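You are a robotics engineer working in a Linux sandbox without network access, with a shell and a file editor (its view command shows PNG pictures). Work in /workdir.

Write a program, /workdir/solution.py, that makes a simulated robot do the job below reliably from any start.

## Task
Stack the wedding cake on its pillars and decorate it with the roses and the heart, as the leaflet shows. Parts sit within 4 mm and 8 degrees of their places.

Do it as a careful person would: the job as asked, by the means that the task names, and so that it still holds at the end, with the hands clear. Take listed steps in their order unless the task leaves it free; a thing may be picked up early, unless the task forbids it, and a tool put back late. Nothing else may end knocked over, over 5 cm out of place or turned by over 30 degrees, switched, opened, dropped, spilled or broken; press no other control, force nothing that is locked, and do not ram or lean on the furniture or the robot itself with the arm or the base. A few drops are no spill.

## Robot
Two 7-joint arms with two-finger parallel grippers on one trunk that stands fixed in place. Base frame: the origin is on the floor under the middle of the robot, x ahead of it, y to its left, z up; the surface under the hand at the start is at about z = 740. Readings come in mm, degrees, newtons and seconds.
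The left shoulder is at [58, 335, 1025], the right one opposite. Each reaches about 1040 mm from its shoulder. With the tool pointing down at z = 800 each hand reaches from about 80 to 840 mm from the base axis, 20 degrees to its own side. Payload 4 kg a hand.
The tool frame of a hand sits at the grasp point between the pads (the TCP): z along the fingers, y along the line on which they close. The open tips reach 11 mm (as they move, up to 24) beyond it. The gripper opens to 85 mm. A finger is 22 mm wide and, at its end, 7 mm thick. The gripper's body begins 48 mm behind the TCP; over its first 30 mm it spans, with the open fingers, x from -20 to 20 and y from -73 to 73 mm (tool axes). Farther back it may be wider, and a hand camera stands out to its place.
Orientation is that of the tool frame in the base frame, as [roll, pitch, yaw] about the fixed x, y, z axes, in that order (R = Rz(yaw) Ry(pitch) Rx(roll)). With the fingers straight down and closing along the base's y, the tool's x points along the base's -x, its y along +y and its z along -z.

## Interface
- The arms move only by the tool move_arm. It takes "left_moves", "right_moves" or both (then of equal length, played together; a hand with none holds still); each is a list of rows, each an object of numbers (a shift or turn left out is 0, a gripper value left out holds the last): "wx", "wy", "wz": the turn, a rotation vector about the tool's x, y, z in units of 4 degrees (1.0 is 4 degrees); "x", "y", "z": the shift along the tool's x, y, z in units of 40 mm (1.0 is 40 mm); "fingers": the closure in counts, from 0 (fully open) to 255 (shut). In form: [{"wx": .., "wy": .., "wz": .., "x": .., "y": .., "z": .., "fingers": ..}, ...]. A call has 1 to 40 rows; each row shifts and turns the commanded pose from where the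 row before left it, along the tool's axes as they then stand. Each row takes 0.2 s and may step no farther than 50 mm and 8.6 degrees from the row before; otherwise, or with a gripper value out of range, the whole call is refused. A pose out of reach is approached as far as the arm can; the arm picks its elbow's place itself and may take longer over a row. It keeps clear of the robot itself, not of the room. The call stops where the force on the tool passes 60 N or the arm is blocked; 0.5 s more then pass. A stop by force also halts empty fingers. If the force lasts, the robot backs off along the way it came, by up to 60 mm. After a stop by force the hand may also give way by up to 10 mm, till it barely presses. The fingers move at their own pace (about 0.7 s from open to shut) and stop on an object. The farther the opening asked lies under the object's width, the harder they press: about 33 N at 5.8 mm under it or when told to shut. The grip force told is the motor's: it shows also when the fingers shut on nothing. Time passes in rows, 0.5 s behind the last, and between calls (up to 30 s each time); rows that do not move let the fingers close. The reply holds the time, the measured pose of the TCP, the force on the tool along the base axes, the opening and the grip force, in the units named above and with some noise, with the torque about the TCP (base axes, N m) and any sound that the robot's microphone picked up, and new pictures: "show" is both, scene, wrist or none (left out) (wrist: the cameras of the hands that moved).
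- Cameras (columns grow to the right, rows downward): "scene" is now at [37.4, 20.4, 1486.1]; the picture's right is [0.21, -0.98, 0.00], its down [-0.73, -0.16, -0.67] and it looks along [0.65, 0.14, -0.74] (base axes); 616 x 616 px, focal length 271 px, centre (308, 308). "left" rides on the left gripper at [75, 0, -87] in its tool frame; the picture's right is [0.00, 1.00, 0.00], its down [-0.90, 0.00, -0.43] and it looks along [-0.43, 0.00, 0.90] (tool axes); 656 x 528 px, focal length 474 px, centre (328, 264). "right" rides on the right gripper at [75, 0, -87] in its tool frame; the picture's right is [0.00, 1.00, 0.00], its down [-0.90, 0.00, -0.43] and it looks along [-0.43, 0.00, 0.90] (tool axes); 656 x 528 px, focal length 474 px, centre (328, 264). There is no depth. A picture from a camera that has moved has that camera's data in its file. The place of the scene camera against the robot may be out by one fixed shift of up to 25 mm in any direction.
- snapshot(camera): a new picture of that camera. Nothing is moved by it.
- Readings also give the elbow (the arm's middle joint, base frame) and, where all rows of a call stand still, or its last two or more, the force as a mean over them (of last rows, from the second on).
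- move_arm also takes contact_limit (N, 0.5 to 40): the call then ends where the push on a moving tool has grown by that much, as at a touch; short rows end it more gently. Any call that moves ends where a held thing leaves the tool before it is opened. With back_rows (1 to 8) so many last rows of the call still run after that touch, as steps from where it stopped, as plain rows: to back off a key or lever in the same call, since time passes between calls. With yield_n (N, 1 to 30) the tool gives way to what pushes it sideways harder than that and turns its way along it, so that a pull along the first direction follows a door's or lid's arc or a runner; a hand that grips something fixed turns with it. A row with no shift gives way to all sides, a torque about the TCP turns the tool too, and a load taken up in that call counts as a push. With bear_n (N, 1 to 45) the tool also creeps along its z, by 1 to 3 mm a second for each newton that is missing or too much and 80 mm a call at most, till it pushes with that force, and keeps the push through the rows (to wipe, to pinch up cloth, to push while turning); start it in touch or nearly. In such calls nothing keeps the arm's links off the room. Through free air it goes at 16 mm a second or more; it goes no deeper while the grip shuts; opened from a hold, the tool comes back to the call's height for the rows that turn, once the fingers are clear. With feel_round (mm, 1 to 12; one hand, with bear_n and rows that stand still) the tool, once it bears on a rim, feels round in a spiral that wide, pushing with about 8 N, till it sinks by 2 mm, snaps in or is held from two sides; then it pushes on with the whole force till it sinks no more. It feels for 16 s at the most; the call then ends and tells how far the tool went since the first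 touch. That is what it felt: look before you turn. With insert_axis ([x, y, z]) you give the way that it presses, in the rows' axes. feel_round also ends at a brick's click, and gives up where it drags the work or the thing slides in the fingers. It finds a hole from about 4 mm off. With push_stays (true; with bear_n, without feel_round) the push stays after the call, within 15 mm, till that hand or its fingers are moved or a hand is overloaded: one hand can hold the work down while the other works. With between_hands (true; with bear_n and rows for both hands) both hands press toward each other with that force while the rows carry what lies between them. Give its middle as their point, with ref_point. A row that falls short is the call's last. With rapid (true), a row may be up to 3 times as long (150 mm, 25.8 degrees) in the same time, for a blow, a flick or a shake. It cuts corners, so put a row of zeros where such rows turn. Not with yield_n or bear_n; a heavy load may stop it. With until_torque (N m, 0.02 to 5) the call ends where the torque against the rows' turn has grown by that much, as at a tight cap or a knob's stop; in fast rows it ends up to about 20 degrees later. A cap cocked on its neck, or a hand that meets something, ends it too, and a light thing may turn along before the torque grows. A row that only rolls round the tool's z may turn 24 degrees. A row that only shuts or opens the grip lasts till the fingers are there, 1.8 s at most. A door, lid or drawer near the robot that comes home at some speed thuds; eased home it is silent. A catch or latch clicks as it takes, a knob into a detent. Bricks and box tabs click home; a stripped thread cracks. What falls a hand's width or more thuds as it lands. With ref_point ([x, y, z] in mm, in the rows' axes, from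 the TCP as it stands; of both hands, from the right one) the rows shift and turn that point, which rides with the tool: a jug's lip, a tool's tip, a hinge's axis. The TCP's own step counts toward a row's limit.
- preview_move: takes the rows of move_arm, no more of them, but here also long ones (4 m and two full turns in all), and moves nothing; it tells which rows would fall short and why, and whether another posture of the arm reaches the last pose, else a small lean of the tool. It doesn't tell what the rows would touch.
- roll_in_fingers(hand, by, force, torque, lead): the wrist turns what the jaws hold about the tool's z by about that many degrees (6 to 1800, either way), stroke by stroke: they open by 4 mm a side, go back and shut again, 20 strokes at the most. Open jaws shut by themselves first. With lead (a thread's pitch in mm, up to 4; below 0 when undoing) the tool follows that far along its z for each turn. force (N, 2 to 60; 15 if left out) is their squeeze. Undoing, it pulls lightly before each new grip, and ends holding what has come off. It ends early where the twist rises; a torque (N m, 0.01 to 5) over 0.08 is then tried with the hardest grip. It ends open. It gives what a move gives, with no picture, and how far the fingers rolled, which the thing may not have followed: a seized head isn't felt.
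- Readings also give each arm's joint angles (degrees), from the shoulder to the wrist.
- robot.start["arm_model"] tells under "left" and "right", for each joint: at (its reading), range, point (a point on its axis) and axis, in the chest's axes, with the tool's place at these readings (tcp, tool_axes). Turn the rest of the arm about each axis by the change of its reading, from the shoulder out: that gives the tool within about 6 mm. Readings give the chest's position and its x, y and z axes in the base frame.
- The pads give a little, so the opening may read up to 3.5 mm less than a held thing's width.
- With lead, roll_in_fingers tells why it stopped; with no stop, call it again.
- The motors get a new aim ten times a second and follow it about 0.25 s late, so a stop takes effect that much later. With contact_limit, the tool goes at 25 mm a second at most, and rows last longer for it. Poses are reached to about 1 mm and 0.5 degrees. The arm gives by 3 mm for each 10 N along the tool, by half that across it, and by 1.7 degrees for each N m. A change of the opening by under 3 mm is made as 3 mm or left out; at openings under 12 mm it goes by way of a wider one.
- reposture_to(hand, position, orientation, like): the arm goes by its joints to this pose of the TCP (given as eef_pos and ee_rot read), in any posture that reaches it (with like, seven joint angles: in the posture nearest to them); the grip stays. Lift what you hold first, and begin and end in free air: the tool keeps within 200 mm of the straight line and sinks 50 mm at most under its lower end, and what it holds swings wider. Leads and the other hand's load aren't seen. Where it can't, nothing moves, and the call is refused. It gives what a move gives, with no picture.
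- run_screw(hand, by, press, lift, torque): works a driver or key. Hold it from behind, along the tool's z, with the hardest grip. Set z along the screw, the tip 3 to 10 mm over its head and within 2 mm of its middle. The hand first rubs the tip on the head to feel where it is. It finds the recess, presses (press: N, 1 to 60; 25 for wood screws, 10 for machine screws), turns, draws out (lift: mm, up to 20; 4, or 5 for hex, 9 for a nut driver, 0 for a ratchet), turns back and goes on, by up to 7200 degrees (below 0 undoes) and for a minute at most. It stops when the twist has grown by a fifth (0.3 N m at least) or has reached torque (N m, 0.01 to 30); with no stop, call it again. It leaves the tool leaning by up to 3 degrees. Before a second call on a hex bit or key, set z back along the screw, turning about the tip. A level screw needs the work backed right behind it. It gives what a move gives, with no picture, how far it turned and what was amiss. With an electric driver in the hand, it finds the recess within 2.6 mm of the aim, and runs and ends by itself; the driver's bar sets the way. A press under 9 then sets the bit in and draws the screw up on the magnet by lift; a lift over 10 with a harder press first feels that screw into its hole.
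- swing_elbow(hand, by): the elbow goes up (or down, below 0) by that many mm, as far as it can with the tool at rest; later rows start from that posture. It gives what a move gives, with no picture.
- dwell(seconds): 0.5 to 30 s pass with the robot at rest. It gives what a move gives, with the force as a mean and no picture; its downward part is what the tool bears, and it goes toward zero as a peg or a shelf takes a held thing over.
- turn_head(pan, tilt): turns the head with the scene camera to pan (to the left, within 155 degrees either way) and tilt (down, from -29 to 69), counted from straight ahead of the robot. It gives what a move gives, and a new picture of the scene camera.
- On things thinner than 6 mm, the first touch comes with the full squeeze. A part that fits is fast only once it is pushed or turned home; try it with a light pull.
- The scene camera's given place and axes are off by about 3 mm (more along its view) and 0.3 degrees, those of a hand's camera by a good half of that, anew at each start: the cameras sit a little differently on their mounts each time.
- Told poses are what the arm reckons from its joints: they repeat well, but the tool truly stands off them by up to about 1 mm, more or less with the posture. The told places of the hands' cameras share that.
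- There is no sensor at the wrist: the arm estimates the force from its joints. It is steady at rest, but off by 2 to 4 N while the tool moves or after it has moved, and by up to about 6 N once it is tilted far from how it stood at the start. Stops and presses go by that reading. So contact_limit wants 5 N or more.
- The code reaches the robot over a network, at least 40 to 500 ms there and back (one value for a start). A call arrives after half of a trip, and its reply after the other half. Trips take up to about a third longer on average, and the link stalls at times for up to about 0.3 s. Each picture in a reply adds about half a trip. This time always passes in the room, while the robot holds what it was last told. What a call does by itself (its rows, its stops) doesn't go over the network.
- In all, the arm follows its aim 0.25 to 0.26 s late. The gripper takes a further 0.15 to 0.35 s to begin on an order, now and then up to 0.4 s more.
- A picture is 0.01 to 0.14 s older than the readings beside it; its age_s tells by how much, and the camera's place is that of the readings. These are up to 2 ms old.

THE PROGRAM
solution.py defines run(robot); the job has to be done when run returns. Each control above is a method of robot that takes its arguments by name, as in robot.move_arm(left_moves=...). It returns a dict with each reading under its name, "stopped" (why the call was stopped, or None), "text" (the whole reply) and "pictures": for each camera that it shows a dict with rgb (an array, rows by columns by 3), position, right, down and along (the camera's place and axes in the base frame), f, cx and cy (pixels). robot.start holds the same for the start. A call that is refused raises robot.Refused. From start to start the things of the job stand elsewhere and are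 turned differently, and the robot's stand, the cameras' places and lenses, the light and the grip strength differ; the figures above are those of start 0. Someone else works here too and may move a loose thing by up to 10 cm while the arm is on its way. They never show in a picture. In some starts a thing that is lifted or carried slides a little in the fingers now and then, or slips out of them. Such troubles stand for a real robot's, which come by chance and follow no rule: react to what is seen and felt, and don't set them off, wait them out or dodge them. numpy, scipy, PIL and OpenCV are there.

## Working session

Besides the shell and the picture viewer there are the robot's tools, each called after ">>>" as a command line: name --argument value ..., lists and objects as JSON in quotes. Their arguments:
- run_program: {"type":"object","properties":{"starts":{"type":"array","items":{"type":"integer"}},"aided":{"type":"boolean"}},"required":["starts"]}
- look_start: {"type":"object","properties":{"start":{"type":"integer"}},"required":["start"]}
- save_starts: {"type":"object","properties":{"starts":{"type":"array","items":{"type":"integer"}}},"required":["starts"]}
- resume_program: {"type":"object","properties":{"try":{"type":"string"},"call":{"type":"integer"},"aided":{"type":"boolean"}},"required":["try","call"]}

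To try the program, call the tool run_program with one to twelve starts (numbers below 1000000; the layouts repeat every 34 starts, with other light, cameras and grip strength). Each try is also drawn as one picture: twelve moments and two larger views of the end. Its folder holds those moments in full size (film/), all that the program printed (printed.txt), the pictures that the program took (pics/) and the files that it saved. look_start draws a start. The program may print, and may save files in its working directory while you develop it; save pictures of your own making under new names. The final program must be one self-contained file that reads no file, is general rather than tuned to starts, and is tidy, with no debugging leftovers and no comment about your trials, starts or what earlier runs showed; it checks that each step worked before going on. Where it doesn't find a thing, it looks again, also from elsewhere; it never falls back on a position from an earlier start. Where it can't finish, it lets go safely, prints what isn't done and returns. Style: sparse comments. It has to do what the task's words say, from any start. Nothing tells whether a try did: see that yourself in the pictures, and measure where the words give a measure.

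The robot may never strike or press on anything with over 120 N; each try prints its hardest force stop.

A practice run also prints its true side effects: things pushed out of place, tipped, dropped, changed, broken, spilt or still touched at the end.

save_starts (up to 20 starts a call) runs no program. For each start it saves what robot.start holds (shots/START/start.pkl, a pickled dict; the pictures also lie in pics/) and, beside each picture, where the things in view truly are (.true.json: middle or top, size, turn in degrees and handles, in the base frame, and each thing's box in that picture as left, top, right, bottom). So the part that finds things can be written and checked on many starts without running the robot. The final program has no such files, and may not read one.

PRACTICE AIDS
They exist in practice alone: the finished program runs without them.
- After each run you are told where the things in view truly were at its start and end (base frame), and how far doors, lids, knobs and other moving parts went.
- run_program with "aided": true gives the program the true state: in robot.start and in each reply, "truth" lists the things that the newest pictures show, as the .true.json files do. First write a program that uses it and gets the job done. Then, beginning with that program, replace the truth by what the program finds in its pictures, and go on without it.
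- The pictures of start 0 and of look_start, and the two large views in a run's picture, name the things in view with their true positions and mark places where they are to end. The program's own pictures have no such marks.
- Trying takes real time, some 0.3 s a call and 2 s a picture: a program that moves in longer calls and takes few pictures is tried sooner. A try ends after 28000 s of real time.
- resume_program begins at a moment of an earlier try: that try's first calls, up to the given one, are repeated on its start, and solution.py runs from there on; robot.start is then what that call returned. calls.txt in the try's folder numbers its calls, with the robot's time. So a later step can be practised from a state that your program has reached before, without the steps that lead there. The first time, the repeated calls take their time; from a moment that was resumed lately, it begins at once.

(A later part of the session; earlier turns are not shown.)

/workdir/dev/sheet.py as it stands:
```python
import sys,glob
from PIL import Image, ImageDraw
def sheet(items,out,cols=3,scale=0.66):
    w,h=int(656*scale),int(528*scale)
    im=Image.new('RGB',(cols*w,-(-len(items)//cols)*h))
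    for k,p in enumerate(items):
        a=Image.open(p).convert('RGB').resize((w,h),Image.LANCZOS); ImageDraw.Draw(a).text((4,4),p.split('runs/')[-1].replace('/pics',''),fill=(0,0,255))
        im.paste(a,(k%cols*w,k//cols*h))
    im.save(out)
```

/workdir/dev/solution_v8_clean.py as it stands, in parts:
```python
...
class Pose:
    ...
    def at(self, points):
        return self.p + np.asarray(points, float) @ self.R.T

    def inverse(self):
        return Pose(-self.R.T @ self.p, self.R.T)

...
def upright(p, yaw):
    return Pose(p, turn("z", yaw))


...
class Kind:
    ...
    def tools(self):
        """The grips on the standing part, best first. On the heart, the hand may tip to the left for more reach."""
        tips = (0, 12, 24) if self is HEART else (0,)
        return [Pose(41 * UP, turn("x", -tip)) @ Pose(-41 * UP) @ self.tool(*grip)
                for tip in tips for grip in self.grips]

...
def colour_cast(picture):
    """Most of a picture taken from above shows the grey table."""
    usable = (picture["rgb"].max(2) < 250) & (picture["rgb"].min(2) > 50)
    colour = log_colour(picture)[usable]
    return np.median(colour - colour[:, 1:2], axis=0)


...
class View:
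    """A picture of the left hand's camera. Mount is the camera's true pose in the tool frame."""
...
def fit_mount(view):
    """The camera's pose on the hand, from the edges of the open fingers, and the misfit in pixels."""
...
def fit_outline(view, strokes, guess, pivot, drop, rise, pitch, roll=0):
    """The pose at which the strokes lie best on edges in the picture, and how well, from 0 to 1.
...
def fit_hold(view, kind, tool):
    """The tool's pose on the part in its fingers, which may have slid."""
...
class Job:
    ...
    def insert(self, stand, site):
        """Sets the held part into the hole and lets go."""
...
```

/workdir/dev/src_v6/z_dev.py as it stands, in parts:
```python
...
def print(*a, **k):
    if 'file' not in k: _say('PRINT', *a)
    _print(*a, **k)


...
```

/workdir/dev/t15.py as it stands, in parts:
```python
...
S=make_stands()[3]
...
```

View /workdir/runs/074_start7302/film.png

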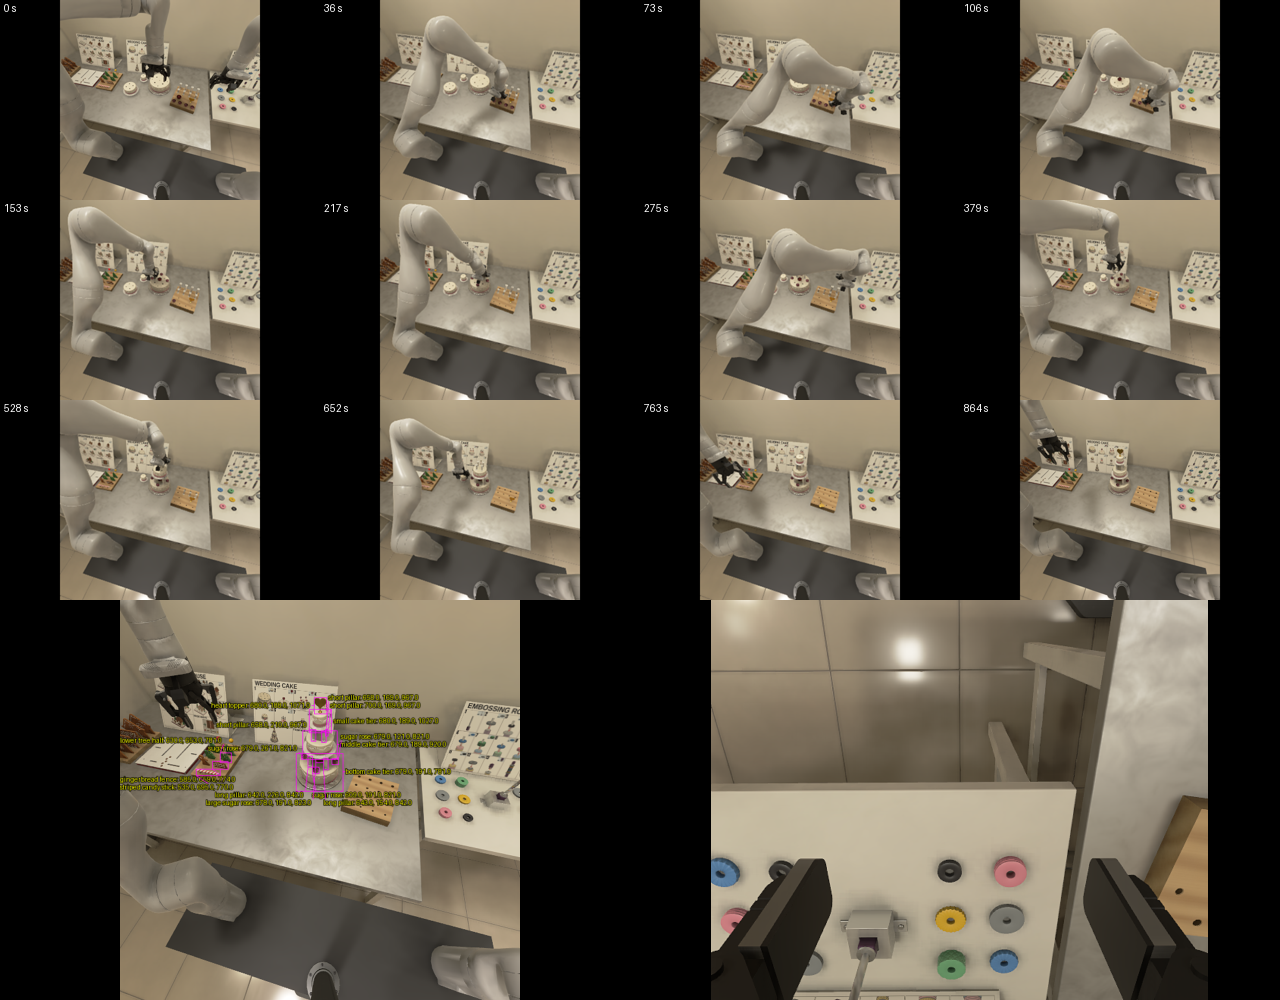

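```bash
cd /workdir; cmp solution.py dev/solution_v8_clean.py && echo same; cat runs/074_start7302/printed.txt; ls runs/074_start7302/pics | grep png | tail -50 | tr '\n' ' '; echo; sed -n 1203,1245p solution.py; sed -n 150,282p dev/src/a_model.py
```

```text
same
Trying again: the long pillar did not come out of the rack.
Trying again: the left hand did not get there (stopped in row 4 (left hand): the held thing left the tool; the commanded pose is now the measured one).
521_left.png 524_left.png 527_left.png 531_left.png 534_left.png 537_left.png 540_left.png 543_left.png 545_left.png 548_left.png 550_left.png 552_left.png 562_left.png 565_left.png 568_left.png 576_left.png 579_left.png 582_left.png 585_left.png 592_left.png 593_left.png 603_left.png 606_left.png 609_left.png 612_left.png 615_left.png 618_left.png 621_left.png 624_left.png 628_left.png 631_left.png 634_left.png 637_left.png 640_left.png 643_left.png 647_left.png 650_left.png 653_left.png 656_left.png 659_left.png 662_left.png 665_left.png 671_left.png 674_left.png 678_left.png 681_left.png 693_left.png 696_left.png 701_left.png 704_left.png 
            with suppress(*self.troubles):
                found += sightings(self.look_at(spot, 360, -20, 5 + self.failures % 3 * 45), kind, self.columns())
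        for trial in distinct(found)[:4]:
            if part := self.examine(kind, trial):
                return self.pick_up(kind, part)
        raise Trouble(f"the {kind.name} is lost")

    def examine(self, kind, trial):
        """The pose of the fallen part, if close views from several sides show it near the trial."""
        point, columns, views = trial[:3], self.columns(), []
        around = [viewpoint(point, facing(point) + aside, lean, distance)
                  for aside, (lean, distance) in product(range(10, 300, 20), ((-8, 210), (-22, 300)))]
        for pose in around:
            sight = np.linspace(pose.at(CAMERA_AT), point + 25 * UP, 30)
            if (spare_reach(pose) > 10 and not cramped(pose) and clearance(sight, columns) > 0
                    and all(abs(wrap(pose.yaw - view.tool.yaw)) > 55 for view in views) and len(views) < 4):
                with suppress(*self.troubles):
                    if clearance(pose.at(hand_points(OPEN)), columns) > 15:
                        self.travel(pose)
                        views.append(self.look())
        found = [(score, other) for view in views for score, other in sightings(view, kind, columns)
                 if np.linalg.norm(other[:3] - point) < 30]
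        trials = [other for _, other in sorted(found, key=lambda sighting: -sighting[0])[:4]]
        score, trial = max((fit_lying(views, kind, other) for other in trials), key=lambda fit: fit[0], default=(0, 0))
        if len(views) > 1 and score > 0.52:
            return settled(lying(kind, trial), kind, columns)

    def pick_up(self, kind, part):
        """Takes a part that lies, if there is room with a grip that serves to set it in, or else crosswise."""
        arms, columns, options = self.arms, self.columns(), []
        opening = kind.width + 7.5
        points = np.vstack([hand_points(opening), hand_points(kind.width)])
        for (tool, depth, crosswise), spin in product(kind.lying_grips(), [0] if kind is HEART else range(0, 360, 15)):
            pose = part @ upright([0, 0, 0], spin) @ tool
            if (pose.R[2, 2] < -0.4 and 5 < winding(pose) < 305 and not cramped(pose)
                    and spare_reach(pose.moved(70 * UP)) > 5 and clearance(pose.at(points), columns) > 0.8):
                room = clearance(pose.at(points), columns[:-1] - [0, 0, 0, 6])
                score = depth / 2 + min(room, 7) - 4 * crosswise - 12 * abs(pose.R[2, 1]) - pose.R[2, 2]
                options.append((score, (pose, tool, crosswise)))
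        pose, tool, crosswise = self.choose(options, f"there is no room for the hand at the fallen {kind.name}")
        self.travel(pose.moved(60 * UP), opening=opening)
        if arms.lower(pose.moved(6 * UP), 8, contact_limit=7) or arms.lower(pose, 2, contact_limit=6):
            raise Trouble(f"the hand met something on its way to the fallen {kind.name}")
    """Whether the left arm would be folded up or have its upper arm upright, where it slips into awkward postures."""
    wrist = pose.at([0, 0, -HAND_LENGTH]) - SHOULDER["left"]
    return np.linalg.norm(wrist) < 330 or np.linalg.norm(wrist - 420 * UP) < 365


def facing(point):
    return bearing(point - SHOULDER["left"])


def winding(pose):
    """How far the left hand is turned to the left of its arm. The wrist allows from about 0 to 320."""
    return wrap(pose.yaw - facing(pose.p) + 25) + 155


# The kit

def flanks(*profile):
    """Strokes along both sides of a turned shape, given as (radius, height), seen from its -x side."""
    return [np.linspace([0, side * r1, z1], [0, side * r2, z2], 4)
            for (r1, z1), (r2, z2) in zip(profile, profile[1:]) for side in (1, -1)]


def rims(*circles):
    """Strokes along the near side of these circles, or the far side where the radius is negative."""
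    angles = np.radians(np.linspace(10, 60, 4))
    return [np.c_[-r * np.cos(angles), side * r * np.sin(angles), np.full(4, z)]
            for r, z in circles for side in (1, -1)]


def pillar_outline(spike, stem, collar, top):
    return np.array(flanks((1.3, -spike), (stem, 4.5 - spike), (stem, -spike / 2), (stem, -6))
                    + flanks((collar, 0.3), (collar, 3.3)) + flanks((3, top + 1), (3, top + 5), (1.3, top + 8.5))
                    + rims((1.3, -spike), (collar, 0.3), (collar, 3.3), (collar, top - 2.7), (collar, top + 0.2)))


def heart_outline():
    t = np.radians([np.linspace(start, start + 15, 4) for start in (25, 45, 105, 125)])
    height = 35.8 + 1.28 * (13 * np.cos(t) - 5 * np.cos(2 * t) - 2 * np.cos(3 * t) - np.cos(4 * t))
    half = np.stack([np.where(t < 1.5, 0, -2.5), 20.7 * np.sin(t) ** 3, height], -1)
    return np.array([*half, *half * [1, -1, 1], *flanks((0.6, -23), (2.3, -20.5), (2.3, -11), (2.3, -4)),
                     *flanks((6.7, 0.9), (6.7, 3.6)), *rims((0.6, -23), (6.7, 0.9))])


@dataclass(eq=False)
class Kind:
    """A part with a spike. Its origin lies where it meets the surface it stands in."""
    name: str
    radius: float
    foot: float
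    height: float
    spike: float
    hole: float
    width: float
    opening: float
    grips: tuple
    outline: np.ndarray

    def tool(self, lean, past, level):
        """The tool's pose on the part for a grip: a lean and the place of the pads' front corner."""
        return Pose([past, 0, level], leaning(0, lean)) @ Pose([11, 0, -fingertip(self.width)])

    def tools(self):
        """The grips on the standing part, best first. On the heart, the hand may tip to the left for more reach."""
        tips = (0, 12, 24) if self is HEART else (0,)
        return [Pose(41 * UP, turn("x", -tip)) @ Pose(-41 * UP) @ self.tool(*grip)
                for tip in tips for grip in self.grips]

    def lying_grips(self):
        """Ways to take the part as it lies: the tool's pose on it, how deep it grips, and whether it is crosswise."""
        for lean, past, level in self.grips:
            for depth in np.arange(past, 0, -1.5):
                yield self.tool(lean, depth, level), depth, False
        levels = (12, self.height / 2, self.height - 18) if self in PILLARS else (self.middle,)
        for (lean, flip), level, depth in product(CROSSWISE, levels, (8, 6, 4.5, 3, 1.5)):
            tip = Pose([0, 0, level], leaning(0, lean) @ turn("z", flip))
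            yield tip @ Pose((depth - fingertip(self.width)) * UP), depth, True

    def points(self):
        head = ring(self.radius, self.height - 8, 8) * [0.12 if self is HEART else 1, 1, 1]
        spike = ring(self.hole, 6 - self.spike, 4)
        return np.vstack([-self.spike * UP, spike, ring(self.foot, 0, 8), head, self.height * UP])

    @cached_property
    def whole_outline(self):
        """The outline with what does not show in the fingers: a rose's spike or a pillar's shaft."""
        spike = flanks((1, -24), (2.3, -20), (2.3, -12), (2.3, -4))
        shaft = flanks(*((self.width / 2, z) for z in np.linspace(8, self.height - 16, 3)))
        return np.array([*self.outline, *(spike if self in ROSES else shaft if self in PILLARS else [])])

    @property
    def middle(self):
        return self.grips[1][2]

    @property
    def lying_height(self):
        return 4 if self is HEART else self.radius

    @property
    def lying_tilts(self):
        return (48, 66, 88, 145, 178) if self in ROSES else (89,) if self in PILLARS else (95,)


LARGE_ROSE = Kind("large rose", 17.5, 11, 26, 24, 3.0, 34, 48, ((15, 8.5, 10), (25, 9.5, 13.5)),
                  np.array(rims((11, 2.4), (-16, 22.4))))
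ROSE = Kind("rose", 13.5, 8.4, 22, 24, 3.0, 26.5, 40, ((15, 8.5, 10), (25, 9, 13)),
            np.array(rims((8.4, 2), (-12.4, 19))))
LONG_PILLAR = Kind("long pillar", 10, 10, 73, 32, 5.3, 14.6, 32, ((35, 11, 31), (28, 9, 26), (43, 11, 37)),
                   pillar_outline(32, 4.6, 10, 65))
SHORT_PILLAR = Kind("short pillar", 8.5, 8.5, 53, 24, 4.5, 12, 28, ((35, 8, 18), (26, 5.5, 13.5), (43, 8, 22)),
                    pillar_outline(24, 3.7, 8.2, 45))
HEART = Kind("heart", 20, 6.7, 52, 23, 3.0, 41, 56, ((35, 14, 39), (45, 14, 43)), heart_outline())
ROSES, PILLARS = (LARGE_ROSE, ROSE), (LONG_PILLAR, SHORT_PILLAR)
CROSSWISE = ((65, 0), (90, 0), (90, 180), (115, 180), (150, 180))


@dataclass(eq=False)
class Site:
    """A hole for one kind of part."""
    kind: Kind
    u: float
    v: float
    filled: bool = False


@dataclass
class Mark:
    """Something on a stand that shows as a blob in a picture."""
    look: str
    point: np.ndarray
    size: float
    site: Site = None
```

```bash
cd /workdir/dev; python3 -c "
from sheet import sheet
p='../runs/074_start7302/pics/%d_left.png'
sheet([p%k for k in (592,593,615,671,674,678,681,693,696,701,704,665)],'/workdir/dev/look7302.png',cols=3,scale=0.75)
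"; tail -60 ../runs/074_start7302/calls.txt | awk '{printf "%s:%s:%s  ",$1,$2,$4}'; grep -n "def settled" -A22 ../solution.py;  grep -n "def fit_lying" -A25 ../solution.py
```

```text
594:763.2:snapshot  595:763.3:preview_move  596:765.5:move_arm  597:765.6:snapshot  598:765.8:preview_move  599:767.8:move_arm  600:767.9:snapshot  601:768.2:preview_move  602:773.0:move_arm  603:773.1:snapshot  604:773.3:preview_move  605:776.2:move_arm  606:776.3:snapshot  607:776.5:preview_move  608:779.5:move_arm  609:779.6:snapshot  610:779.8:preview_move  611:782.7:move_arm  612:782.8:snapshot  613:787.0:preview_move  614:790.8:move_arm  615:792.5:reposture_to  616:792.7:preview_move  617:798.3:move_arm  618:798.4:snapshot  619:798.5:preview_move  620:801.5:move_arm  621:801.6:snapshot  622:801.8:preview_move  623:804.7:move_arm  624:804.8:snapshot  625:805.0:preview_move  626:808.0:move_arm  627:808.0:snapshot  628:812.2:preview_move  629:817.7:move_arm  630:821.1:move_arm  631:823.1:move_arm  632:825.0:move_arm  633:827.6:move_arm  634:827.8:preview_move  635:833.0:move_arm  636:834.3:reposture_to  637:834.4:preview_move  638:840.0:move_arm  639:840.1:snapshot  640:842.3:preview_move  641:844.0:move_arm  642:844.1:snapshot  643:848.3:move_arm  644:850.7:move_arm  645:852.9:move_arm  646:852.9:snapshot  647:854.4:move_arm  648:856.8:move_arm  649:856.9:snapshot  650:858.5:move_arm  651:858.6:preview_move  652:861.6:move_arm  653:864.3:reposture_to  732:def settled(part, kind, columns):
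733-    """The part lowered till it rests on what is beneath it."""
734-    points = part.at(kind.points())
735-    inside = np.linalg.norm(points[:, None, :2] - columns[:, :2], axis=2) < columns[:, 2] - 3
736-    gaps = points[:, 2:] - columns[:, 3]
737-    return part.moved(-max(0, min(gaps[inside & (gaps > -4)], default=0)) * UP)
738-
739-
740-# Moving
741-
742-POSTURE = [-5, 18, -35, 85, 10, 84, 147]
743-PLATE = 71.3
744-LIFTER_SLOPE = 35
745-
746-
747-def row(a, b):
748-    values = [*(a.R.T @ (b.p - a.p) / 40), *(a.turn_to(b) / 4)]
749-    return dict(zip(("x", "y", "z", "wx", "wy", "wz"), map(float, values)))
750-
751-
752-def rows(path):
753-    return [row(a, b) for a, b in zip(path, path[1:])]
754-
717:def fit_lying(views, kind, trial):
718-    """How well the views show the part resting near this trial, and the trial that fits them best."""
719-    def cost(trials):
720-        lowest = trials[:, 2] + (lying_axes(trials)[..., 2] @ (kind.points() - kind.middle * UP).T).min(1)
721-        unrest = 0.015 * np.abs(lowest - level) + 0.005 * np.abs(trials[:, 4:] - kind.lying_tilts).min(1)
722-        return unrest - np.mean([likeness(view, changes, kind, trials) for view, changes in zip(views, slopes)], axis=0)
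723-
724-    chance, level = np.random.default_rng(0), trial[2] - kind.lying_height
725-    for blur, span in ((2.5, [8, 8, 8, 15, 25]), (0.8, [2, 2, 2, 4, 6])):
726-        slopes = [view.slopes(blur, plain_roses=True) for view in views]
727-        trials = trial + chance.normal(0, 0.35, (100, 5)) * span
728-        trial, least = best_trial(cost, np.c_[trial - span, trial + span], trials)
729-    return -least, trial
730-
731-
732-def settled(part, kind, columns):
733-    """The part lowered till it rests on what is beneath it."""
734-    points = part.at(kind.points())
735-    inside = np.linalg.norm(points[:, None, :2] - columns[:, :2], axis=2) < columns[:, 2] - 3
736-    gaps = points[:, 2:] - columns[:, 3]
737-    return part.moved(-max(0, min(gaps[inside & (gaps > -4)], default=0)) * UP)
738-
739-
740-# Moving
741-
742-POSTURE = [-5, 18, -35, 85, 10, 84, 147]
```

View /workdir/dev/look7302.png

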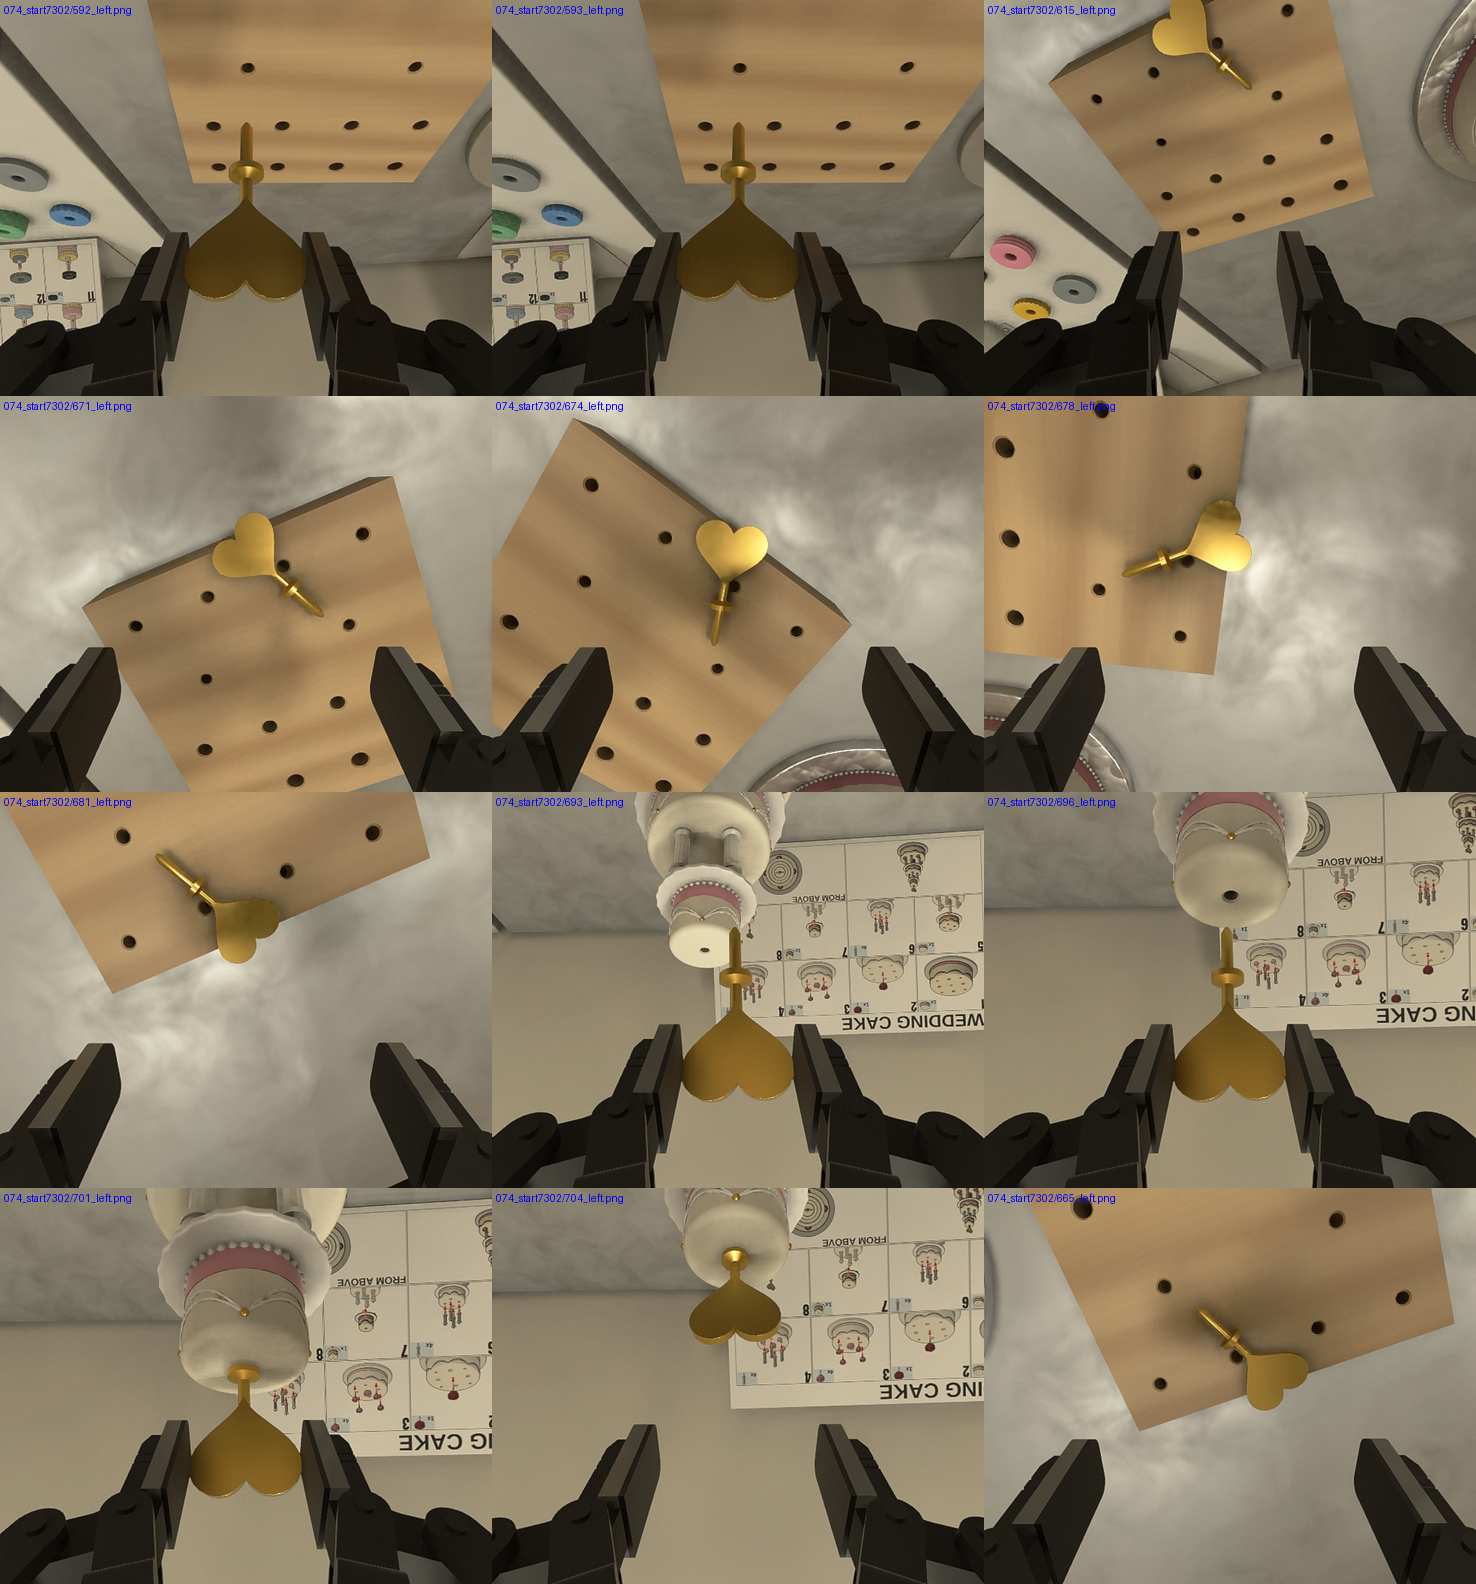

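```bash
cd /workdir/dev; cat > t35.py <<'E'
import sys,json,glob,os,numpy as np
from PIL import Image
from multiprocessing import Pool
sys.path.insert(0,'/workdir/dev')
import solution_v8_clean as S
def pic(run,k):
    p='%s/pics/%03d_left'%(run,k)
    d=json.load(open(p+'.json')); d={a:np.array(b) if isinstance(b,list) else b for a,b in d.items()}
    d['rgb']=np.array(Image.open(p+'.png').convert('RGB')); return d
H=S.HEART
def one(run):
    ks=sorted(int(os.path.basename(p)[:3]) for p in glob.glob(run+'/pics/*_left.png'))
    cast=S.colour_cast(pic(run,ks[0]))
    mount,mis=S.fit_mount(S.View(pic(run,ks[1]),S.Pose(S.CAMERA_AT,S.CAMERA_AXES),cast))
    views=[S.View(pic(run,k),mount,cast) for k in ks[-4:]]
    seated=views[2].tool
    # the grip: the one of the heart's grips with which it stands upright
    tool=min(H.tools(),key=lambda t:(seated@t.inverse()).tilt)
    part=seated@tool.inverse()
    out=[]
    for v in views[:3]:
        t=S.fit_hold(v,H,tool)
        g=v.tool@t.inverse(); pivot=t.at([0,0,12])[2]
        by=np.arange(-14,15,2.)
        sc=[S.fit_outline(v,H.outline,g@S.upright([0,0,0],b),pivot,3,3,2,2)[1] for b in by]
        out.append('%+3d(%.3f)'%(by[np.argmax(sc)],max(sc)-sc[7]))
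    sc=[S.fit_outline(views[3],H.outline[H.outline[:,0,2]>0],S.upright(part.p-1.5*S.UP,part.yaw+b),0,2,5,2)[1] for b in by]
    out.append('| %+3d(%.3f of %.2f)'%(by[np.argmax(sc)],max(sc)-sc[7],max(sc)))
    return os.path.basename(run),'tilt %.1f'%part.tilt,out
with Pool(4) as p:
    for r,t,rows in p.imap(one,sorted(glob.glob('/workdir/runs/07[014]_start*'))): print(r.ljust(17),t,' '.join(rows),flush=True)
E
time python3 t35.py
```

```text
070_start100      tilt 0.5  +2(0.000)  +2(0.000)  -4(0.000) |  +0(0.000 of 0.78)
070_start113      tilt 0.1  +0(0.000)  +0(0.000)  +2(0.000) |  +0(0.000 of 0.81)
070_start140      tilt 0.1  +0(0.000)  +2(0.001)  +2(0.001) |  +0(0.000 of 0.77)
070_start183      tilt 5.2  +0(0.000)  +0(0.000)  -4(0.002) |  -8(0.010 of 0.65)
070_start217      tilt 0.2  +0(0.000)  +2(0.000) +10(0.005) |  +0(0.000 of 0.81)
070_start56       tilt 0.1  +2(0.001)  +0(0.000)  +0(0.000) |  +0(0.000 of 0.80)
070_start64       tilt 0.5  +2(0.001)  +2(0.000)  +6(0.003) |  +0(0.000 of 0.74)
071_start1000     tilt 0.3  +0(0.000)  +0(0.000)  +0(0.000) |  +0(0.000 of 0.72)
071_start2021     tilt 0.2  +0(0.000)  +2(0.000)  +2(0.001) |  +0(0.000 of 0.76)
071_start3333     tilt 0.2  +2(0.000)  +0(0.000)  +2(0.001) |  +0(0.000 of 0.75)
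071_start4750     tilt 0.2  +2(0.000)  +4(0.002)  +0(0.000) |  +0(0.000 of 0.75)
071_start51234    tilt 0.2  +2(0.000)  +2(0.001)  +4(0.002) |  +0(0.000 of 0.77)
071_start600017   tilt 0.4  +0(0.000)  +0(0.000)  +2(0.000) |  +0(0.000 of 0.76)
071_start777777   tilt 0.1  +2(0.000)  +0(0.000)  +0(0.000) |  +0(0.000 of 0.77)
074_start12345    tilt 0.2  +0(0.000)  +0(0.000)  +0(0.000) |  +0(0.000 of 0.79)
074_start4784     tilt 4.3  +2(0.000)  +0(0.000)  -8(0.001) |  +0(0.000 of 0.69)
074_start5150     tilt 0.6  +0(0.000)  +0(0.000)  +0(0.000) |  +0(0.000 of 0.77)
074_start6001     tilt 0.5  +0(0.000)  +0(0.000)  +0(0.000) |  +0(0.000 of 0.75)
074_start7302     tilt 1.7  +4(0.002)  +4(0.001) +14(0.003) |  -6(0.038 of 0.59)
074_start8419     tilt 0.1  +0(0.000)  -2(0.001)  +0(0.000) |  +0(0.000 of 0.77)
074_start9555     tilt 0.1  +0(0.000)  +0(0.000)  +0(0.000) |  +0(0.000 of 0.75)
real	2m33.255s
user	4m41.744s
sys	0m3.476s
```

>>> run_program --starts '[20002,31416,42424,57721,68111,141421,271828]'

```text
start 20002: the program ran to its end; ended at 784 s after 556 calls; force stops 0; side effects: none; picture: runs/075_start20002/film.png
truly, at the start (base frame, mm): bottom cake tier middle [643.0, 183.0, 781.0], turned -85.0 degrees; middle cake tier middle [576.0, 422.0, 773.0], turned -98.0 degrees; small cake tier middle [719.0, 443.0, 769.0], turned -88.0 degrees; long pillar middle [660.0, -2.0, 802.0], turned -70.0 degrees; short pillar middle [611.0, -20.0, 796.0], turned -70.0 degrees; sugar rose middle [513.0, -57.0, 781.0], turned -70.0 degrees; long pillar middle [677.0, -49.0, 802.0], turned -70.0 degrees; short pillar middle [628.0, -67.0, 796.0], turned -70.0 degrees; sugar rose middle [531.0, -104.0, 781.0], turned -70.0 degrees; long pillar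 middle [695.0, -96.0, 802.0], turned -70.0 degrees; short pillar middle [646.0, -114.0, 796.0], turned -70.0 degrees; sugar rose middle [548.0, -150.0, 781.0], turned -70.0 degrees; long pillar middle [712.0, -143.0, 802.0], turned -70.0 degrees; short pillar middle [663.0, -161.0, 796.0], turned -70.0 degrees; sugar rose middle [566.0, -197.0, 781.0], turned -70.0 degrees; large sugar rose middle [571.0, -62.0, 783.0], turned -70.0 degrees
truly, at the end (base frame, mm): bottom cake tier middle [643.0, 183.0, 781.0], turned -85.0 degrees; middle cake tier middle [642.0, 182.0, 920.0], turned -85.0 degrees; small cake tier middle [642.0, 181.0, 1027.0], turned -85.0 degrees; sugar rose middle [649.0, 113.0, 821.0], turned -50.0 degrees; long pillar middle [610.0, 143.0, 842.0], turned -85.0 degrees; short pillar middle [619.0, 200.0, 967.0], turned -44.0 degrees; sugar rose middle [637.0, 252.0, 821.0], turned -35.0 degrees; long pillar middle [605.0, 215.0, 842.0], turned -68.0 degrees; short pillar middle [622.0, 159.0, 967.0], turned -80.0 degrees; sugar rose middle [573.0, 176.0, 821.0], turned -49.0 degrees; heart topper middle [641.0, 181.0, 1071.0], turned -85.0 degrees; gingerbread fence middle [585.0, 659.0, 774.0], turned -90.0 degrees; striped candy stick middle [535.0, 695.0, 770.0], turned -90.0 degrees; lower tree half middle [630.0, 653.0, 781.0], turned -90.0 degrees; spacer ring middle [580.0, -465.0, 745.0], turned -90.0 degrees; ribbed ring middle [580.0, -375.0, 747.0], turned -90.0 degrees
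Trying again: the long pillar did not come out of the rack.

start 31416: the program ran to its end; ended at 680 s after 517 calls; force stops 0; side effects: none; picture: runs/075_start31416/film.png
truly, at the start (base frame, mm): bottom cake tier middle [667.0, 183.0, 781.0], turned -91.0 degrees; middle cake tier middle [586.0, 410.0, 773.0], turned -91.0 degrees; small cake tier middle [745.0, 425.0, 769.0], turned -95.0 degrees; long pillar middle [724.0, -12.0, 802.0], turned -93.0 degrees; short pillar middle [672.0, -10.0, 796.0], turned -93.0 degrees; sugar rose middle [568.0, -5.0, 781.0], turned -93.0 degrees; long pillar middle [722.0, -62.0, 802.0], turned -93.0 degrees; short pillar middle [670.0, -60.0, 796.0], turned -93.0 degrees; sugar rose middle [566.0, -55.0, 781.0], turned -93.0 degrees; long pillar middle [719.0, -112.0, 802.0], turned -93.0 degrees; short pillar middle [667.0, -110.0, 796.0], turned -93.0 degrees; sugar rose middle [564.0, -105.0, 781.0], turned -93.0 degrees; long pillar middle [717.0, -162.0, 802.0], turned -93.0 degrees; short pillar middle [665.0, -160.0, 796.0], turned -93.0 degrees; sugar rose middle [561.0, -155.0, 781.0], turned -93.0 degrees; large sugar rose middle [619.0, -32.0, 783.0], turned -93.0 degrees
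truly, at the end (base frame, mm): bottom cake tier middle [667.0, 183.0, 781.0], turned -91.0 degrees; middle cake tier middle [667.0, 182.0, 920.0], turned -92.0 degrees; small cake tier middle [667.0, 181.0, 1027.0], turned -93.0 degrees; short pillar middle [686.0, 160.0, 967.0], turned -78.0 degrees; sugar rose middle [666.0, 113.0, 821.0], turned -65.0 degrees; long pillar middle [630.0, 147.0, 842.0], turned -90.0 degrees; short pillar middle [647.0, 203.0, 967.0], turned -114.0 degrees; sugar rose middle [669.0, 252.0, 821.0], turned -53.0 degrees; long pillar middle [631.0, 219.0, 842.0], turned -84.0 degrees; short pillar middle [644.0, 162.0, 967.0], turned -81.0 degrees; sugar rose middle [597.0, 184.0, 821.0], turned -64.0 degrees; large sugar rose middle [666.0, 182.0, 823.0], turned -76.0 degrees; heart topper middle [668.0, 180.0, 1071.0], turned -94.0 degrees; gingerbread fence middle [585.0, 659.0, 774.0], turned -90.0 degrees; striped candy stick middle [535.0, 695.0, 770.0], turned -90.0 degrees; lower tree half middle [630.0, 653.0, 781.0], turned -90.0 degrees

start 42424: the program ran to its end; ended at 704 s after 525 calls; force stops 0; side effects: none; picture: runs/075_start42424/film.png
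truly, at the start (base frame, mm): bottom cake tier middle [679.0, 191.0, 781.0], turned -90.0 degrees; middle cake tier middle [562.0, 438.0, 773.0], turned -109.0 degrees; small cake tier middle [727.0, 368.0, 769.0], turned -83.0 degrees; long pillar middle [660.0, 0.0, 802.0], turned -101.0 degrees; short pillar middle [609.0, 10.0, 796.0], turned -101.0 degrees; sugar rose middle [507.0, 29.0, 781.0], turned -101.0 degrees; long pillar middle [651.0, -49.0, 802.0], turned -101.0 degrees; short pillar middle [600.0, -39.0, 796.0], turned -101.0 degrees; sugar rose middle [498.0, -20.0, 781.0], turned -101.0 degrees; long pillar middle [642.0, -98.0, 802.0], turned -101.0 degrees; short pillar middle [591.0, -88.0, 796.0], turned -101.0 degrees; sugar rose middle [488.0, -69.0, 781.0], turned -101.0 degrees; long pillar middle [633.0, -147.0, 802.0], turned -101.0 degrees; short pillar middle [581.0, -137.0, 796.0], turned -101.0 degrees; sugar rose middle [479.0, -118.0, 781.0], turned -101.0 degrees; large sugar rose middle [553.0, -5.0, 783.0], turned -101.0 degrees
truly, at the end (base frame, mm): bottom cake tier middle [679.0, 191.0, 781.0], turned -90.0 degrees; middle cake tier middle [680.0, 190.0, 920.0], turned -90.0 degrees; small cake tier middle [681.0, 190.0, 1027.0], turned -91.0 degrees; short pillar middle [701.0, 170.0, 967.0], turned -82.0 degrees; sugar rose middle [609.0, 191.0, 821.0], turned -78.0 degrees; sugar rose middle [678.0, 262.0, 821.0], turned -120.0 degrees; long pillar middle [644.0, 227.0, 842.0], turned -89.0 degrees; short pillar middle [660.0, 211.0, 967.0], turned -113.0 degrees; sugar rose middle [680.0, 121.0, 821.0], turned -131.0 degrees; long pillar middle [644.0, 155.0, 842.0], turned -99.0 degrees; short pillar middle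 [659.0, 170.0, 967.0], turned -82.0 degrees; large sugar rose middle [679.0, 192.0, 823.0], turned -76.0 degrees; heart topper middle [680.0, 191.0, 1071.0], turned -90.0 degrees; gingerbread fence middle [585.0, 659.0, 774.0], turned -90.0 degrees; striped candy stick middle [535.0, 695.0, 770.0], turned -90.0 degrees; lower tree half middle [630.0, 653.0, 781.0], turned -90.0 degrees

start 57721: the program ran to its end; ended at 793 s after 518 calls; force stops 0; side effects: none; picture: runs/075_start57721/film.png
truly, at the start (base frame, mm): bottom cake tier middle [640.0, 197.0, 781.0], turned -86.0 degrees; middle cake tier middle [574.0, 420.0, 773.0], turned -102.0 degrees; small cake tier middle [735.0, 432.0, 769.0], turned -97.0 degrees; long pillar middle [690.0, 15.0, 802.0], turned -86.0 degrees; short pillar middle [638.0, 12.0, 796.0], turned -86.0 degrees; sugar rose middle [535.0, 4.0, 781.0], turned -86.0 degrees; long pillar middle [694.0, -35.0, 802.0], turned -86.0 degrees; short pillar middle [642.0, -38.0, 796.0], turned -86.0 degrees; sugar rose middle [538.0, -46.0, 781.0], turned -86.0 degrees; long pillar middle [698.0, -84.0, 802.0], turned -86.0 degrees; short pillar middle [646.0, -88.0, 796.0], turned -86.0 degrees; sugar rose middle [542.0, -96.0, 781.0], turned -86.0 degrees; long pillar middle [701.0, -134.0, 802.0], turned -86.0 degrees; short pillar middle [649.0, -138.0, 796.0], turned -86.0 degrees; sugar rose middle [546.0, -146.0, 781.0], turned -86.0 degrees; large sugar rose middle [588.0, -17.0, 783.0], turned -86.0 degrees
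truly, at the end (base frame, mm): bottom cake tier middle [640.0, 197.0, 781.0], turned -86.0 degrees; middle cake tier middle [641.0, 198.0, 920.0], turned -86.0 degrees; small cake tier middle [640.0, 198.0, 1027.0], turned -87.0 degrees; sugar rose middle [644.0, 127.0, 821.0], turned -63.0 degrees; long pillar middle [606.0, 159.0, 842.0], turned -90.0 degrees; short pillar middle [618.0, 217.0, 967.0], turned -113.0 degrees; sugar rose middle [634.0, 266.0, 821.0], turned -49.0 degrees; long pillar middle [601.0, 231.0, 842.0], turned -83.0 degrees; short pillar middle [621.0, 176.0, 967.0], turned -79.0 degrees; sugar rose middle [569.0, 192.0, 821.0], turned -55.0 degrees; heart topper middle [641.0, 198.0, 1071.0], turned -86.0 degrees; gingerbread fence middle [585.0, 659.0, 774.0], turned -90.0 degrees; striped candy stick middle [535.0, 695.0, 770.0], turned -90.0 degrees; lower tree half middle [630.0, 653.0, 781.0], turned -90.0 degrees; spacer ring middle [580.0, -465.0, 745.0], turned -90.0 degrees; ribbed ring middle [580.0, -375.0, 747.0], turned -90.0 degrees

start 68111: the program ran to its end; ended at 772 s after 518 calls; force stops 0; side effects: none; picture: runs/075_start68111/film.png
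truly, at the start (base frame, mm): bottom cake tier middle [652.0, 186.0, 781.0], turned -79.0 degrees; middle cake tier middle [589.0, 445.0, 773.0], turned -86.0 degrees; small cake tier middle [738.0, 374.0, 769.0], turned -93.0 degrees; long pillar middle [713.0, -11.0, 802.0], turned -92.0 degrees; short pillar middle [661.0, -10.0, 796.0], turned -92.0 degrees; sugar rose middle [557.0, -7.0, 781.0], turned -92.0 degrees; long pillar middle [712.0, -61.0, 802.0], turned -92.0 degrees; short pillar middle [660.0, -60.0, 796.0], turned -92.0 degrees; sugar rose middle [556.0, -57.0, 781.0], turned -92.0 degrees; long pillar middle [711.0, -111.0, 802.0], turned -92.0 degrees; short pillar middle [659.0, -110.0, 796.0], turned -92.0 degrees; sugar rose middle [555.0, -107.0, 781.0], turned -92.0 degrees; long pillar middle [709.0, -161.0, 802.0], turned -92.0 degrees; short pillar middle [657.0, -160.0, 796.0], turned -92.0 degrees; sugar rose middle [553.0, -157.0, 781.0], turned -92.0 degrees; large sugar rose middle [609.0, -33.0, 783.0], turned -92.0 degrees
truly, at the end (base frame, mm): bottom cake tier middle [652.0, 186.0, 781.0], turned -79.0 degrees; middle cake tier middle [652.0, 186.0, 920.0], turned -79.0 degrees; small cake tier middle [652.0, 187.0, 1027.0], turned -79.0 degrees; sugar rose middle [665.0, 117.0, 821.0], turned -64.0 degrees; long pillar middle [623.0, 143.0, 842.0], turned -89.0 degrees; short pillar middle [628.0, 203.0, 967.0], turned -110.0 degrees; sugar rose middle [640.0, 255.0, 821.0], turned -51.0 degrees; long pillar middle [609.0, 214.0, 842.0], turned -84.0 degrees; short pillar middle [636.0, 162.0, 967.0], turned -81.0 degrees; sugar rose middle [583.0, 173.0, 821.0], turned -64.0 degrees; large sugar rose middle [651.0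, 185.0, 823.0], turned -74.0 degrees; heart topper middle [653.0, 187.0, 1071.0], turned -79.0 degrees; gingerbread fence middle [585.0, 659.0, 774.0], turned -90.0 degrees; striped candy stick middle [535.0, 695.0, 770.0], turned -90.0 degrees; lower tree half middle [630.0, 653.0, 781.0], turned -90.0 degrees; spacer ring middle [580.0, -465.0, 745.0], turned -90.0 degrees

start 141421: the program ran to its end; ended at 731 s after 529 calls; force stops 0; side effects: none; picture: runs/075_start141421/film.png
truly, at the start (base frame, mm): bottom cake tier middle [678.0, 189.0, 781.0], turned -86.0 degrees; middle cake tier middle [525.0, 445.0, 773.0], turned -88.0 degrees; small cake tier middle [662.0, 452.0, 769.0], turned -100.0 degrees; long pillar middle [608.0, -30.0, 802.0], turned -101.0 degrees; short pillar middle [557.0, -20.0, 796.0], turned -101.0 degrees; sugar rose middle [454.0, 0.0, 781.0], turned -101.0 degrees; long pillar middle [598.0, -79.0, 802.0], turned -101.0 degrees; short pillar middle [547.0, -69.0, 796.0], turned -101.0 degrees; sugar rose middle [445.0, -49.0, 781.0], turned -101.0 degrees; long pillar middle [589.0, -128.0, 802.0], turned -101.0 degrees; short pillar middle [538.0, -118.0, 796.0], turned -101.0 degrees; sugar rose middle [436.0, -98.0, 781.0], turned -101.0 degrees; long pillar middle [579.0, -177.0, 802.0], turned -101.0 degrees; short pillar middle [528.0, -167.0, 796.0], turned -101.0 degrees; sugar rose middle [426.0, -148.0, 781.0], turned -101.0 degrees; large sugar rose middle [501.0, -35.0, 783.0], turned -101.0 degrees
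truly, at the end (base frame, mm): bottom cake tier middle [678.0, 189.0, 781.0], turned -86.0 degrees; middle cake tier middle [678.0, 187.0, 920.0], turned -86.0 degrees; small cake tier middle [678.0, 187.0, 1027.0], turned -84.0 degrees; sugar rose middle [683.0, 119.0, 821.0], turned -65.0 degrees; long pillar middle [645.0, 150.0, 842.0], turned -88.0 degrees; short pillar middle [656.0, 206.0, 967.0], turned -116.0 degrees; sugar rose middle [673.0, 258.0, 821.0], turned -48.0 degrees; long pillar middle [640.0, 222.0, 842.0], turned -83.0 degrees; short pillar middle [658.0, 165.0, 967.0], turned -79.0 degrees; sugar rose middle [608.0, 183.0, 821.0], turned -63.0 degrees; large sugar rose middle [678.0, 189.0, 823.0], turned -76.0 degrees; heart topper middle [678.0, 187.0, 1071.0], turned -84.0 degrees; gingerbread fence middle [585.0, 659.0, 774.0], turned -90.0 degrees; striped candy stick middle [535.0, 695.0, 770.0], turned -90.0 degrees; lower tree half middle [630.0, 653.0, 781.0], turned -90.0 degrees; spacer ring middle [580.0, -465.0, 745.0], turned -90.0 degrees
Trying again: the rack is not where it was.

start 271828: the program ran to its end; ended at 761 s after 518 calls; force stops 0; side effects: none; picture: runs/075_start271828/film.png
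truly, at the start (base frame, mm): bottom cake tier middle [641.0, 170.0, 781.0], turned -87.0 degrees; middle cake tier middle [521.0, 410.0, 773.0], turned -64.0 degrees; small cake tier middle [707.0, 430.0, 769.0], turned -96.0 degrees; long pillar middle [596.0, -4.0, 802.0], turned -68.0 degrees; short pillar middle [547.0, -24.0, 796.0], turned -68.0 degrees; sugar rose middle [451.0, -63.0, 781.0], turned -68.0 degrees; long pillar middle [614.0, -51.0, 802.0], turned -68.0 degrees; short pillar middle [566.0, -70.0, 796.0], turned -68.0 degrees; sugar rose middle [469.0, -109.0, 781.0], turned -68.0 degrees; long pillar middle [633.0, -97.0, 802.0], turned -68.0 degrees; short pillar middle [585.0, -117.0, 796.0], turned -68.0 degrees; sugar rose middle [488.0, -155.0, 781.0], turned -68.0 degrees; long pillar middle [651.0, -144.0, 802.0], turned -68.0 degrees; short pillar middle [603.0, -163.0, 796.0], turned -68.0 degrees; sugar rose middle [507.0, -202.0, 781.0], turned -68.0 degrees; large sugar rose middle [508.0, -66.0, 783.0], turned -68.0 degrees
truly, at the end (base frame, mm): bottom cake tier middle [641.0, 170.0, 781.0], turned -87.0 degrees; middle cake tier middle [640.0, 171.0, 920.0], turned -87.0 degrees; small cake tier middle [640.0, 172.0, 1027.0], turned -88.0 degrees; sugar rose middle [645.0, 100.0, 821.0], turned -43.0 degrees; long pillar middle [606.0, 132.0, 842.0], turned -91.0 degrees; short pillar middle [617.0, 191.0, 967.0], turned -39.0 degrees; sugar rose middle [637.0, 241.0, 821.0], turned -29.0 degrees; long pillar middle [603.0, 204.0, 842.0], turned -86.0 degrees; short pillar middle [620.0, 149.0, 967.0], turned -82.0 degrees; sugar rose middle [570.0, 167.0, 821.0], turned -50.0 degrees; large sugar rose middle [641.0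, 171.0, 823.0], turned -77.0 degrees; heart topper middle [640.0, 172.0, 1071.0], turned -88.0 degrees; gingerbread fence middle [585.0, 659.0, 774.0], turned -90.0 degrees; striped candy stick middle [535.0, 695.0, 770.0], turned -90.0 degrees; lower tree half middle [630.0, 653.0, 781.0], turned -90.0 degrees; spacer ring middle [580.0, -465.0, 745.0], turned -90.0 degrees
```

```bash
cd /workdir/dev; python3 - <<'E'
import glob,os
from sheet import sheet
for run in ('074_start7302','074_start12345'):
    calls=[l.split() for l in open('../runs/%s/calls.txt'%run)]
    snaps=[int(c[0]) for c in calls if c[3]=='snapshot']
    pics=sorted(int(os.path.basename(p)[:3]) for p in glob.glob('../runs/%s/pics/*_left.png'%run))[1:]
    m=dict(zip(snaps,pics))
    rep=[int(c[0]) for c in calls if c[3]=='reposture_to']
    print(run,len(snaps),len(pics))
    for r in rep:
        print(r,calls[r-1][1],[m[s] for s in snaps if s<r][-3:],[m[s] for s in snaps if s>r][:4])
E
```

```text
074_start7302 185 185
1 4.0 [] [4, 7, 11, 14]
2 6.3 [] [4, 7, 11, 14]
227 281.1 [245, 249, 252] [264, 267, 270, 274]
365 482.9 [390, 397, 400] [418, 422, 425, 428]
368 487.5 [390, 397, 400] [418, 422, 425, 428]
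371 493.2 [390, 397, 400] [418, 422, 425, 428]
548 723.7 [585, 592, 593] [603, 606, 609, 612]
615 792.5 [659, 662, 665] [671, 674, 678, 681]
636 834.3 [674, 678, 681] [693, 696, 701, 704]
653 864.3 [696, 701, 704] []
074_start12345 152 152
1 3.1 [] [4, 7, 11, 14]
2 5.6 [] [4, 7, 11, 14]
324 436.8 [347, 354, 357] [376, 379, 382, 385]
327 441.6 [347, 354, 357] [376, 379, 382, 385]
330 447.1 [347, 354, 357] [376, 379, 382, 385]
457 612.5 [495, 498, 501] [509, 512, 515, 517]
531 717.7 [571, 575, 578] []
```

```bash
cd /workdir/dev; python3 - <<'E'
import glob,os,json
import numpy as np
from PIL import Image, ImageDraw
from sheet import sheet
runs=sorted(glob.glob('../runs/07[45]_start*'))
def info(run):
    calls=[l.split() for l in open(run+'/calls.txt')]
    snaps=[int(c[0]) for c in calls if c[3]=='snapshot']
    pics=sorted(int(os.path.basename(p)[:3]) for p in glob.glob(run+'/pics/*_left.png'))[1:]
    rep=[int(c[0]) for c in calls if c[3]=='reposture_to']
    return snaps,pics,rep
# the bottom tier with all its parts, and the finished cake
a,b=[],[]
for run in runs:
    snaps,pics,rep=info(run)
    m=dict(zip(snaps,pics))
    k=[r for r,s in zip(rep,rep[1:]) if s-r==3][0]
    before=[m[s] for s in snaps if s<k]
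    a.append('%s/pics/%03d_left.png'%(run,before[-10]))
    b.append('%s/pics/%03d_left.png'%(run,pics[-4]))
sheet(a,'bottoms8.png',cols=4,scale=0.56); sheet(b,'tops8.png',cols=4,scale=0.56)
print(sorted(os.listdir(runs[0]+'/film')))
items=[]
for name,which in (('074_start7302',227),('075_start20002',None),('074_start12345',457),('075_start141421',None)):
    run='../runs/'+name; snaps,pics,rep=info(run); m=dict(zip(snaps,pics)); print(name,rep)
    which=which or rep[2]
    items+=['%s/pics/%03d_left.png'%(run,k) for k in [m[s] for s in snaps if s<which][-2:]+[m[s] for s in snaps if s>which][:2]]
sheet(items,'retries8.png',cols=4,scale=0.56)
E
```

```text
['00_0s.png', '01_33s.png', '02_59s.png', '03_94s.png', '04_122s.png', '05_171s.png', '06_215s.png', '07_303s.png', '08_380s.png', '09_525s.png', '10_615s.png', '11_718s.png']
074_start7302 [1, 2, 227, 365, 368, 371, 548, 615, 636, 653]
075_start20002 [1, 2, 254, 362, 365, 368, 556]
074_start12345 [1, 2, 324, 327, 330, 457, 531]
075_start141421 [1, 2, 324, 327, 330, 346, 529]
```

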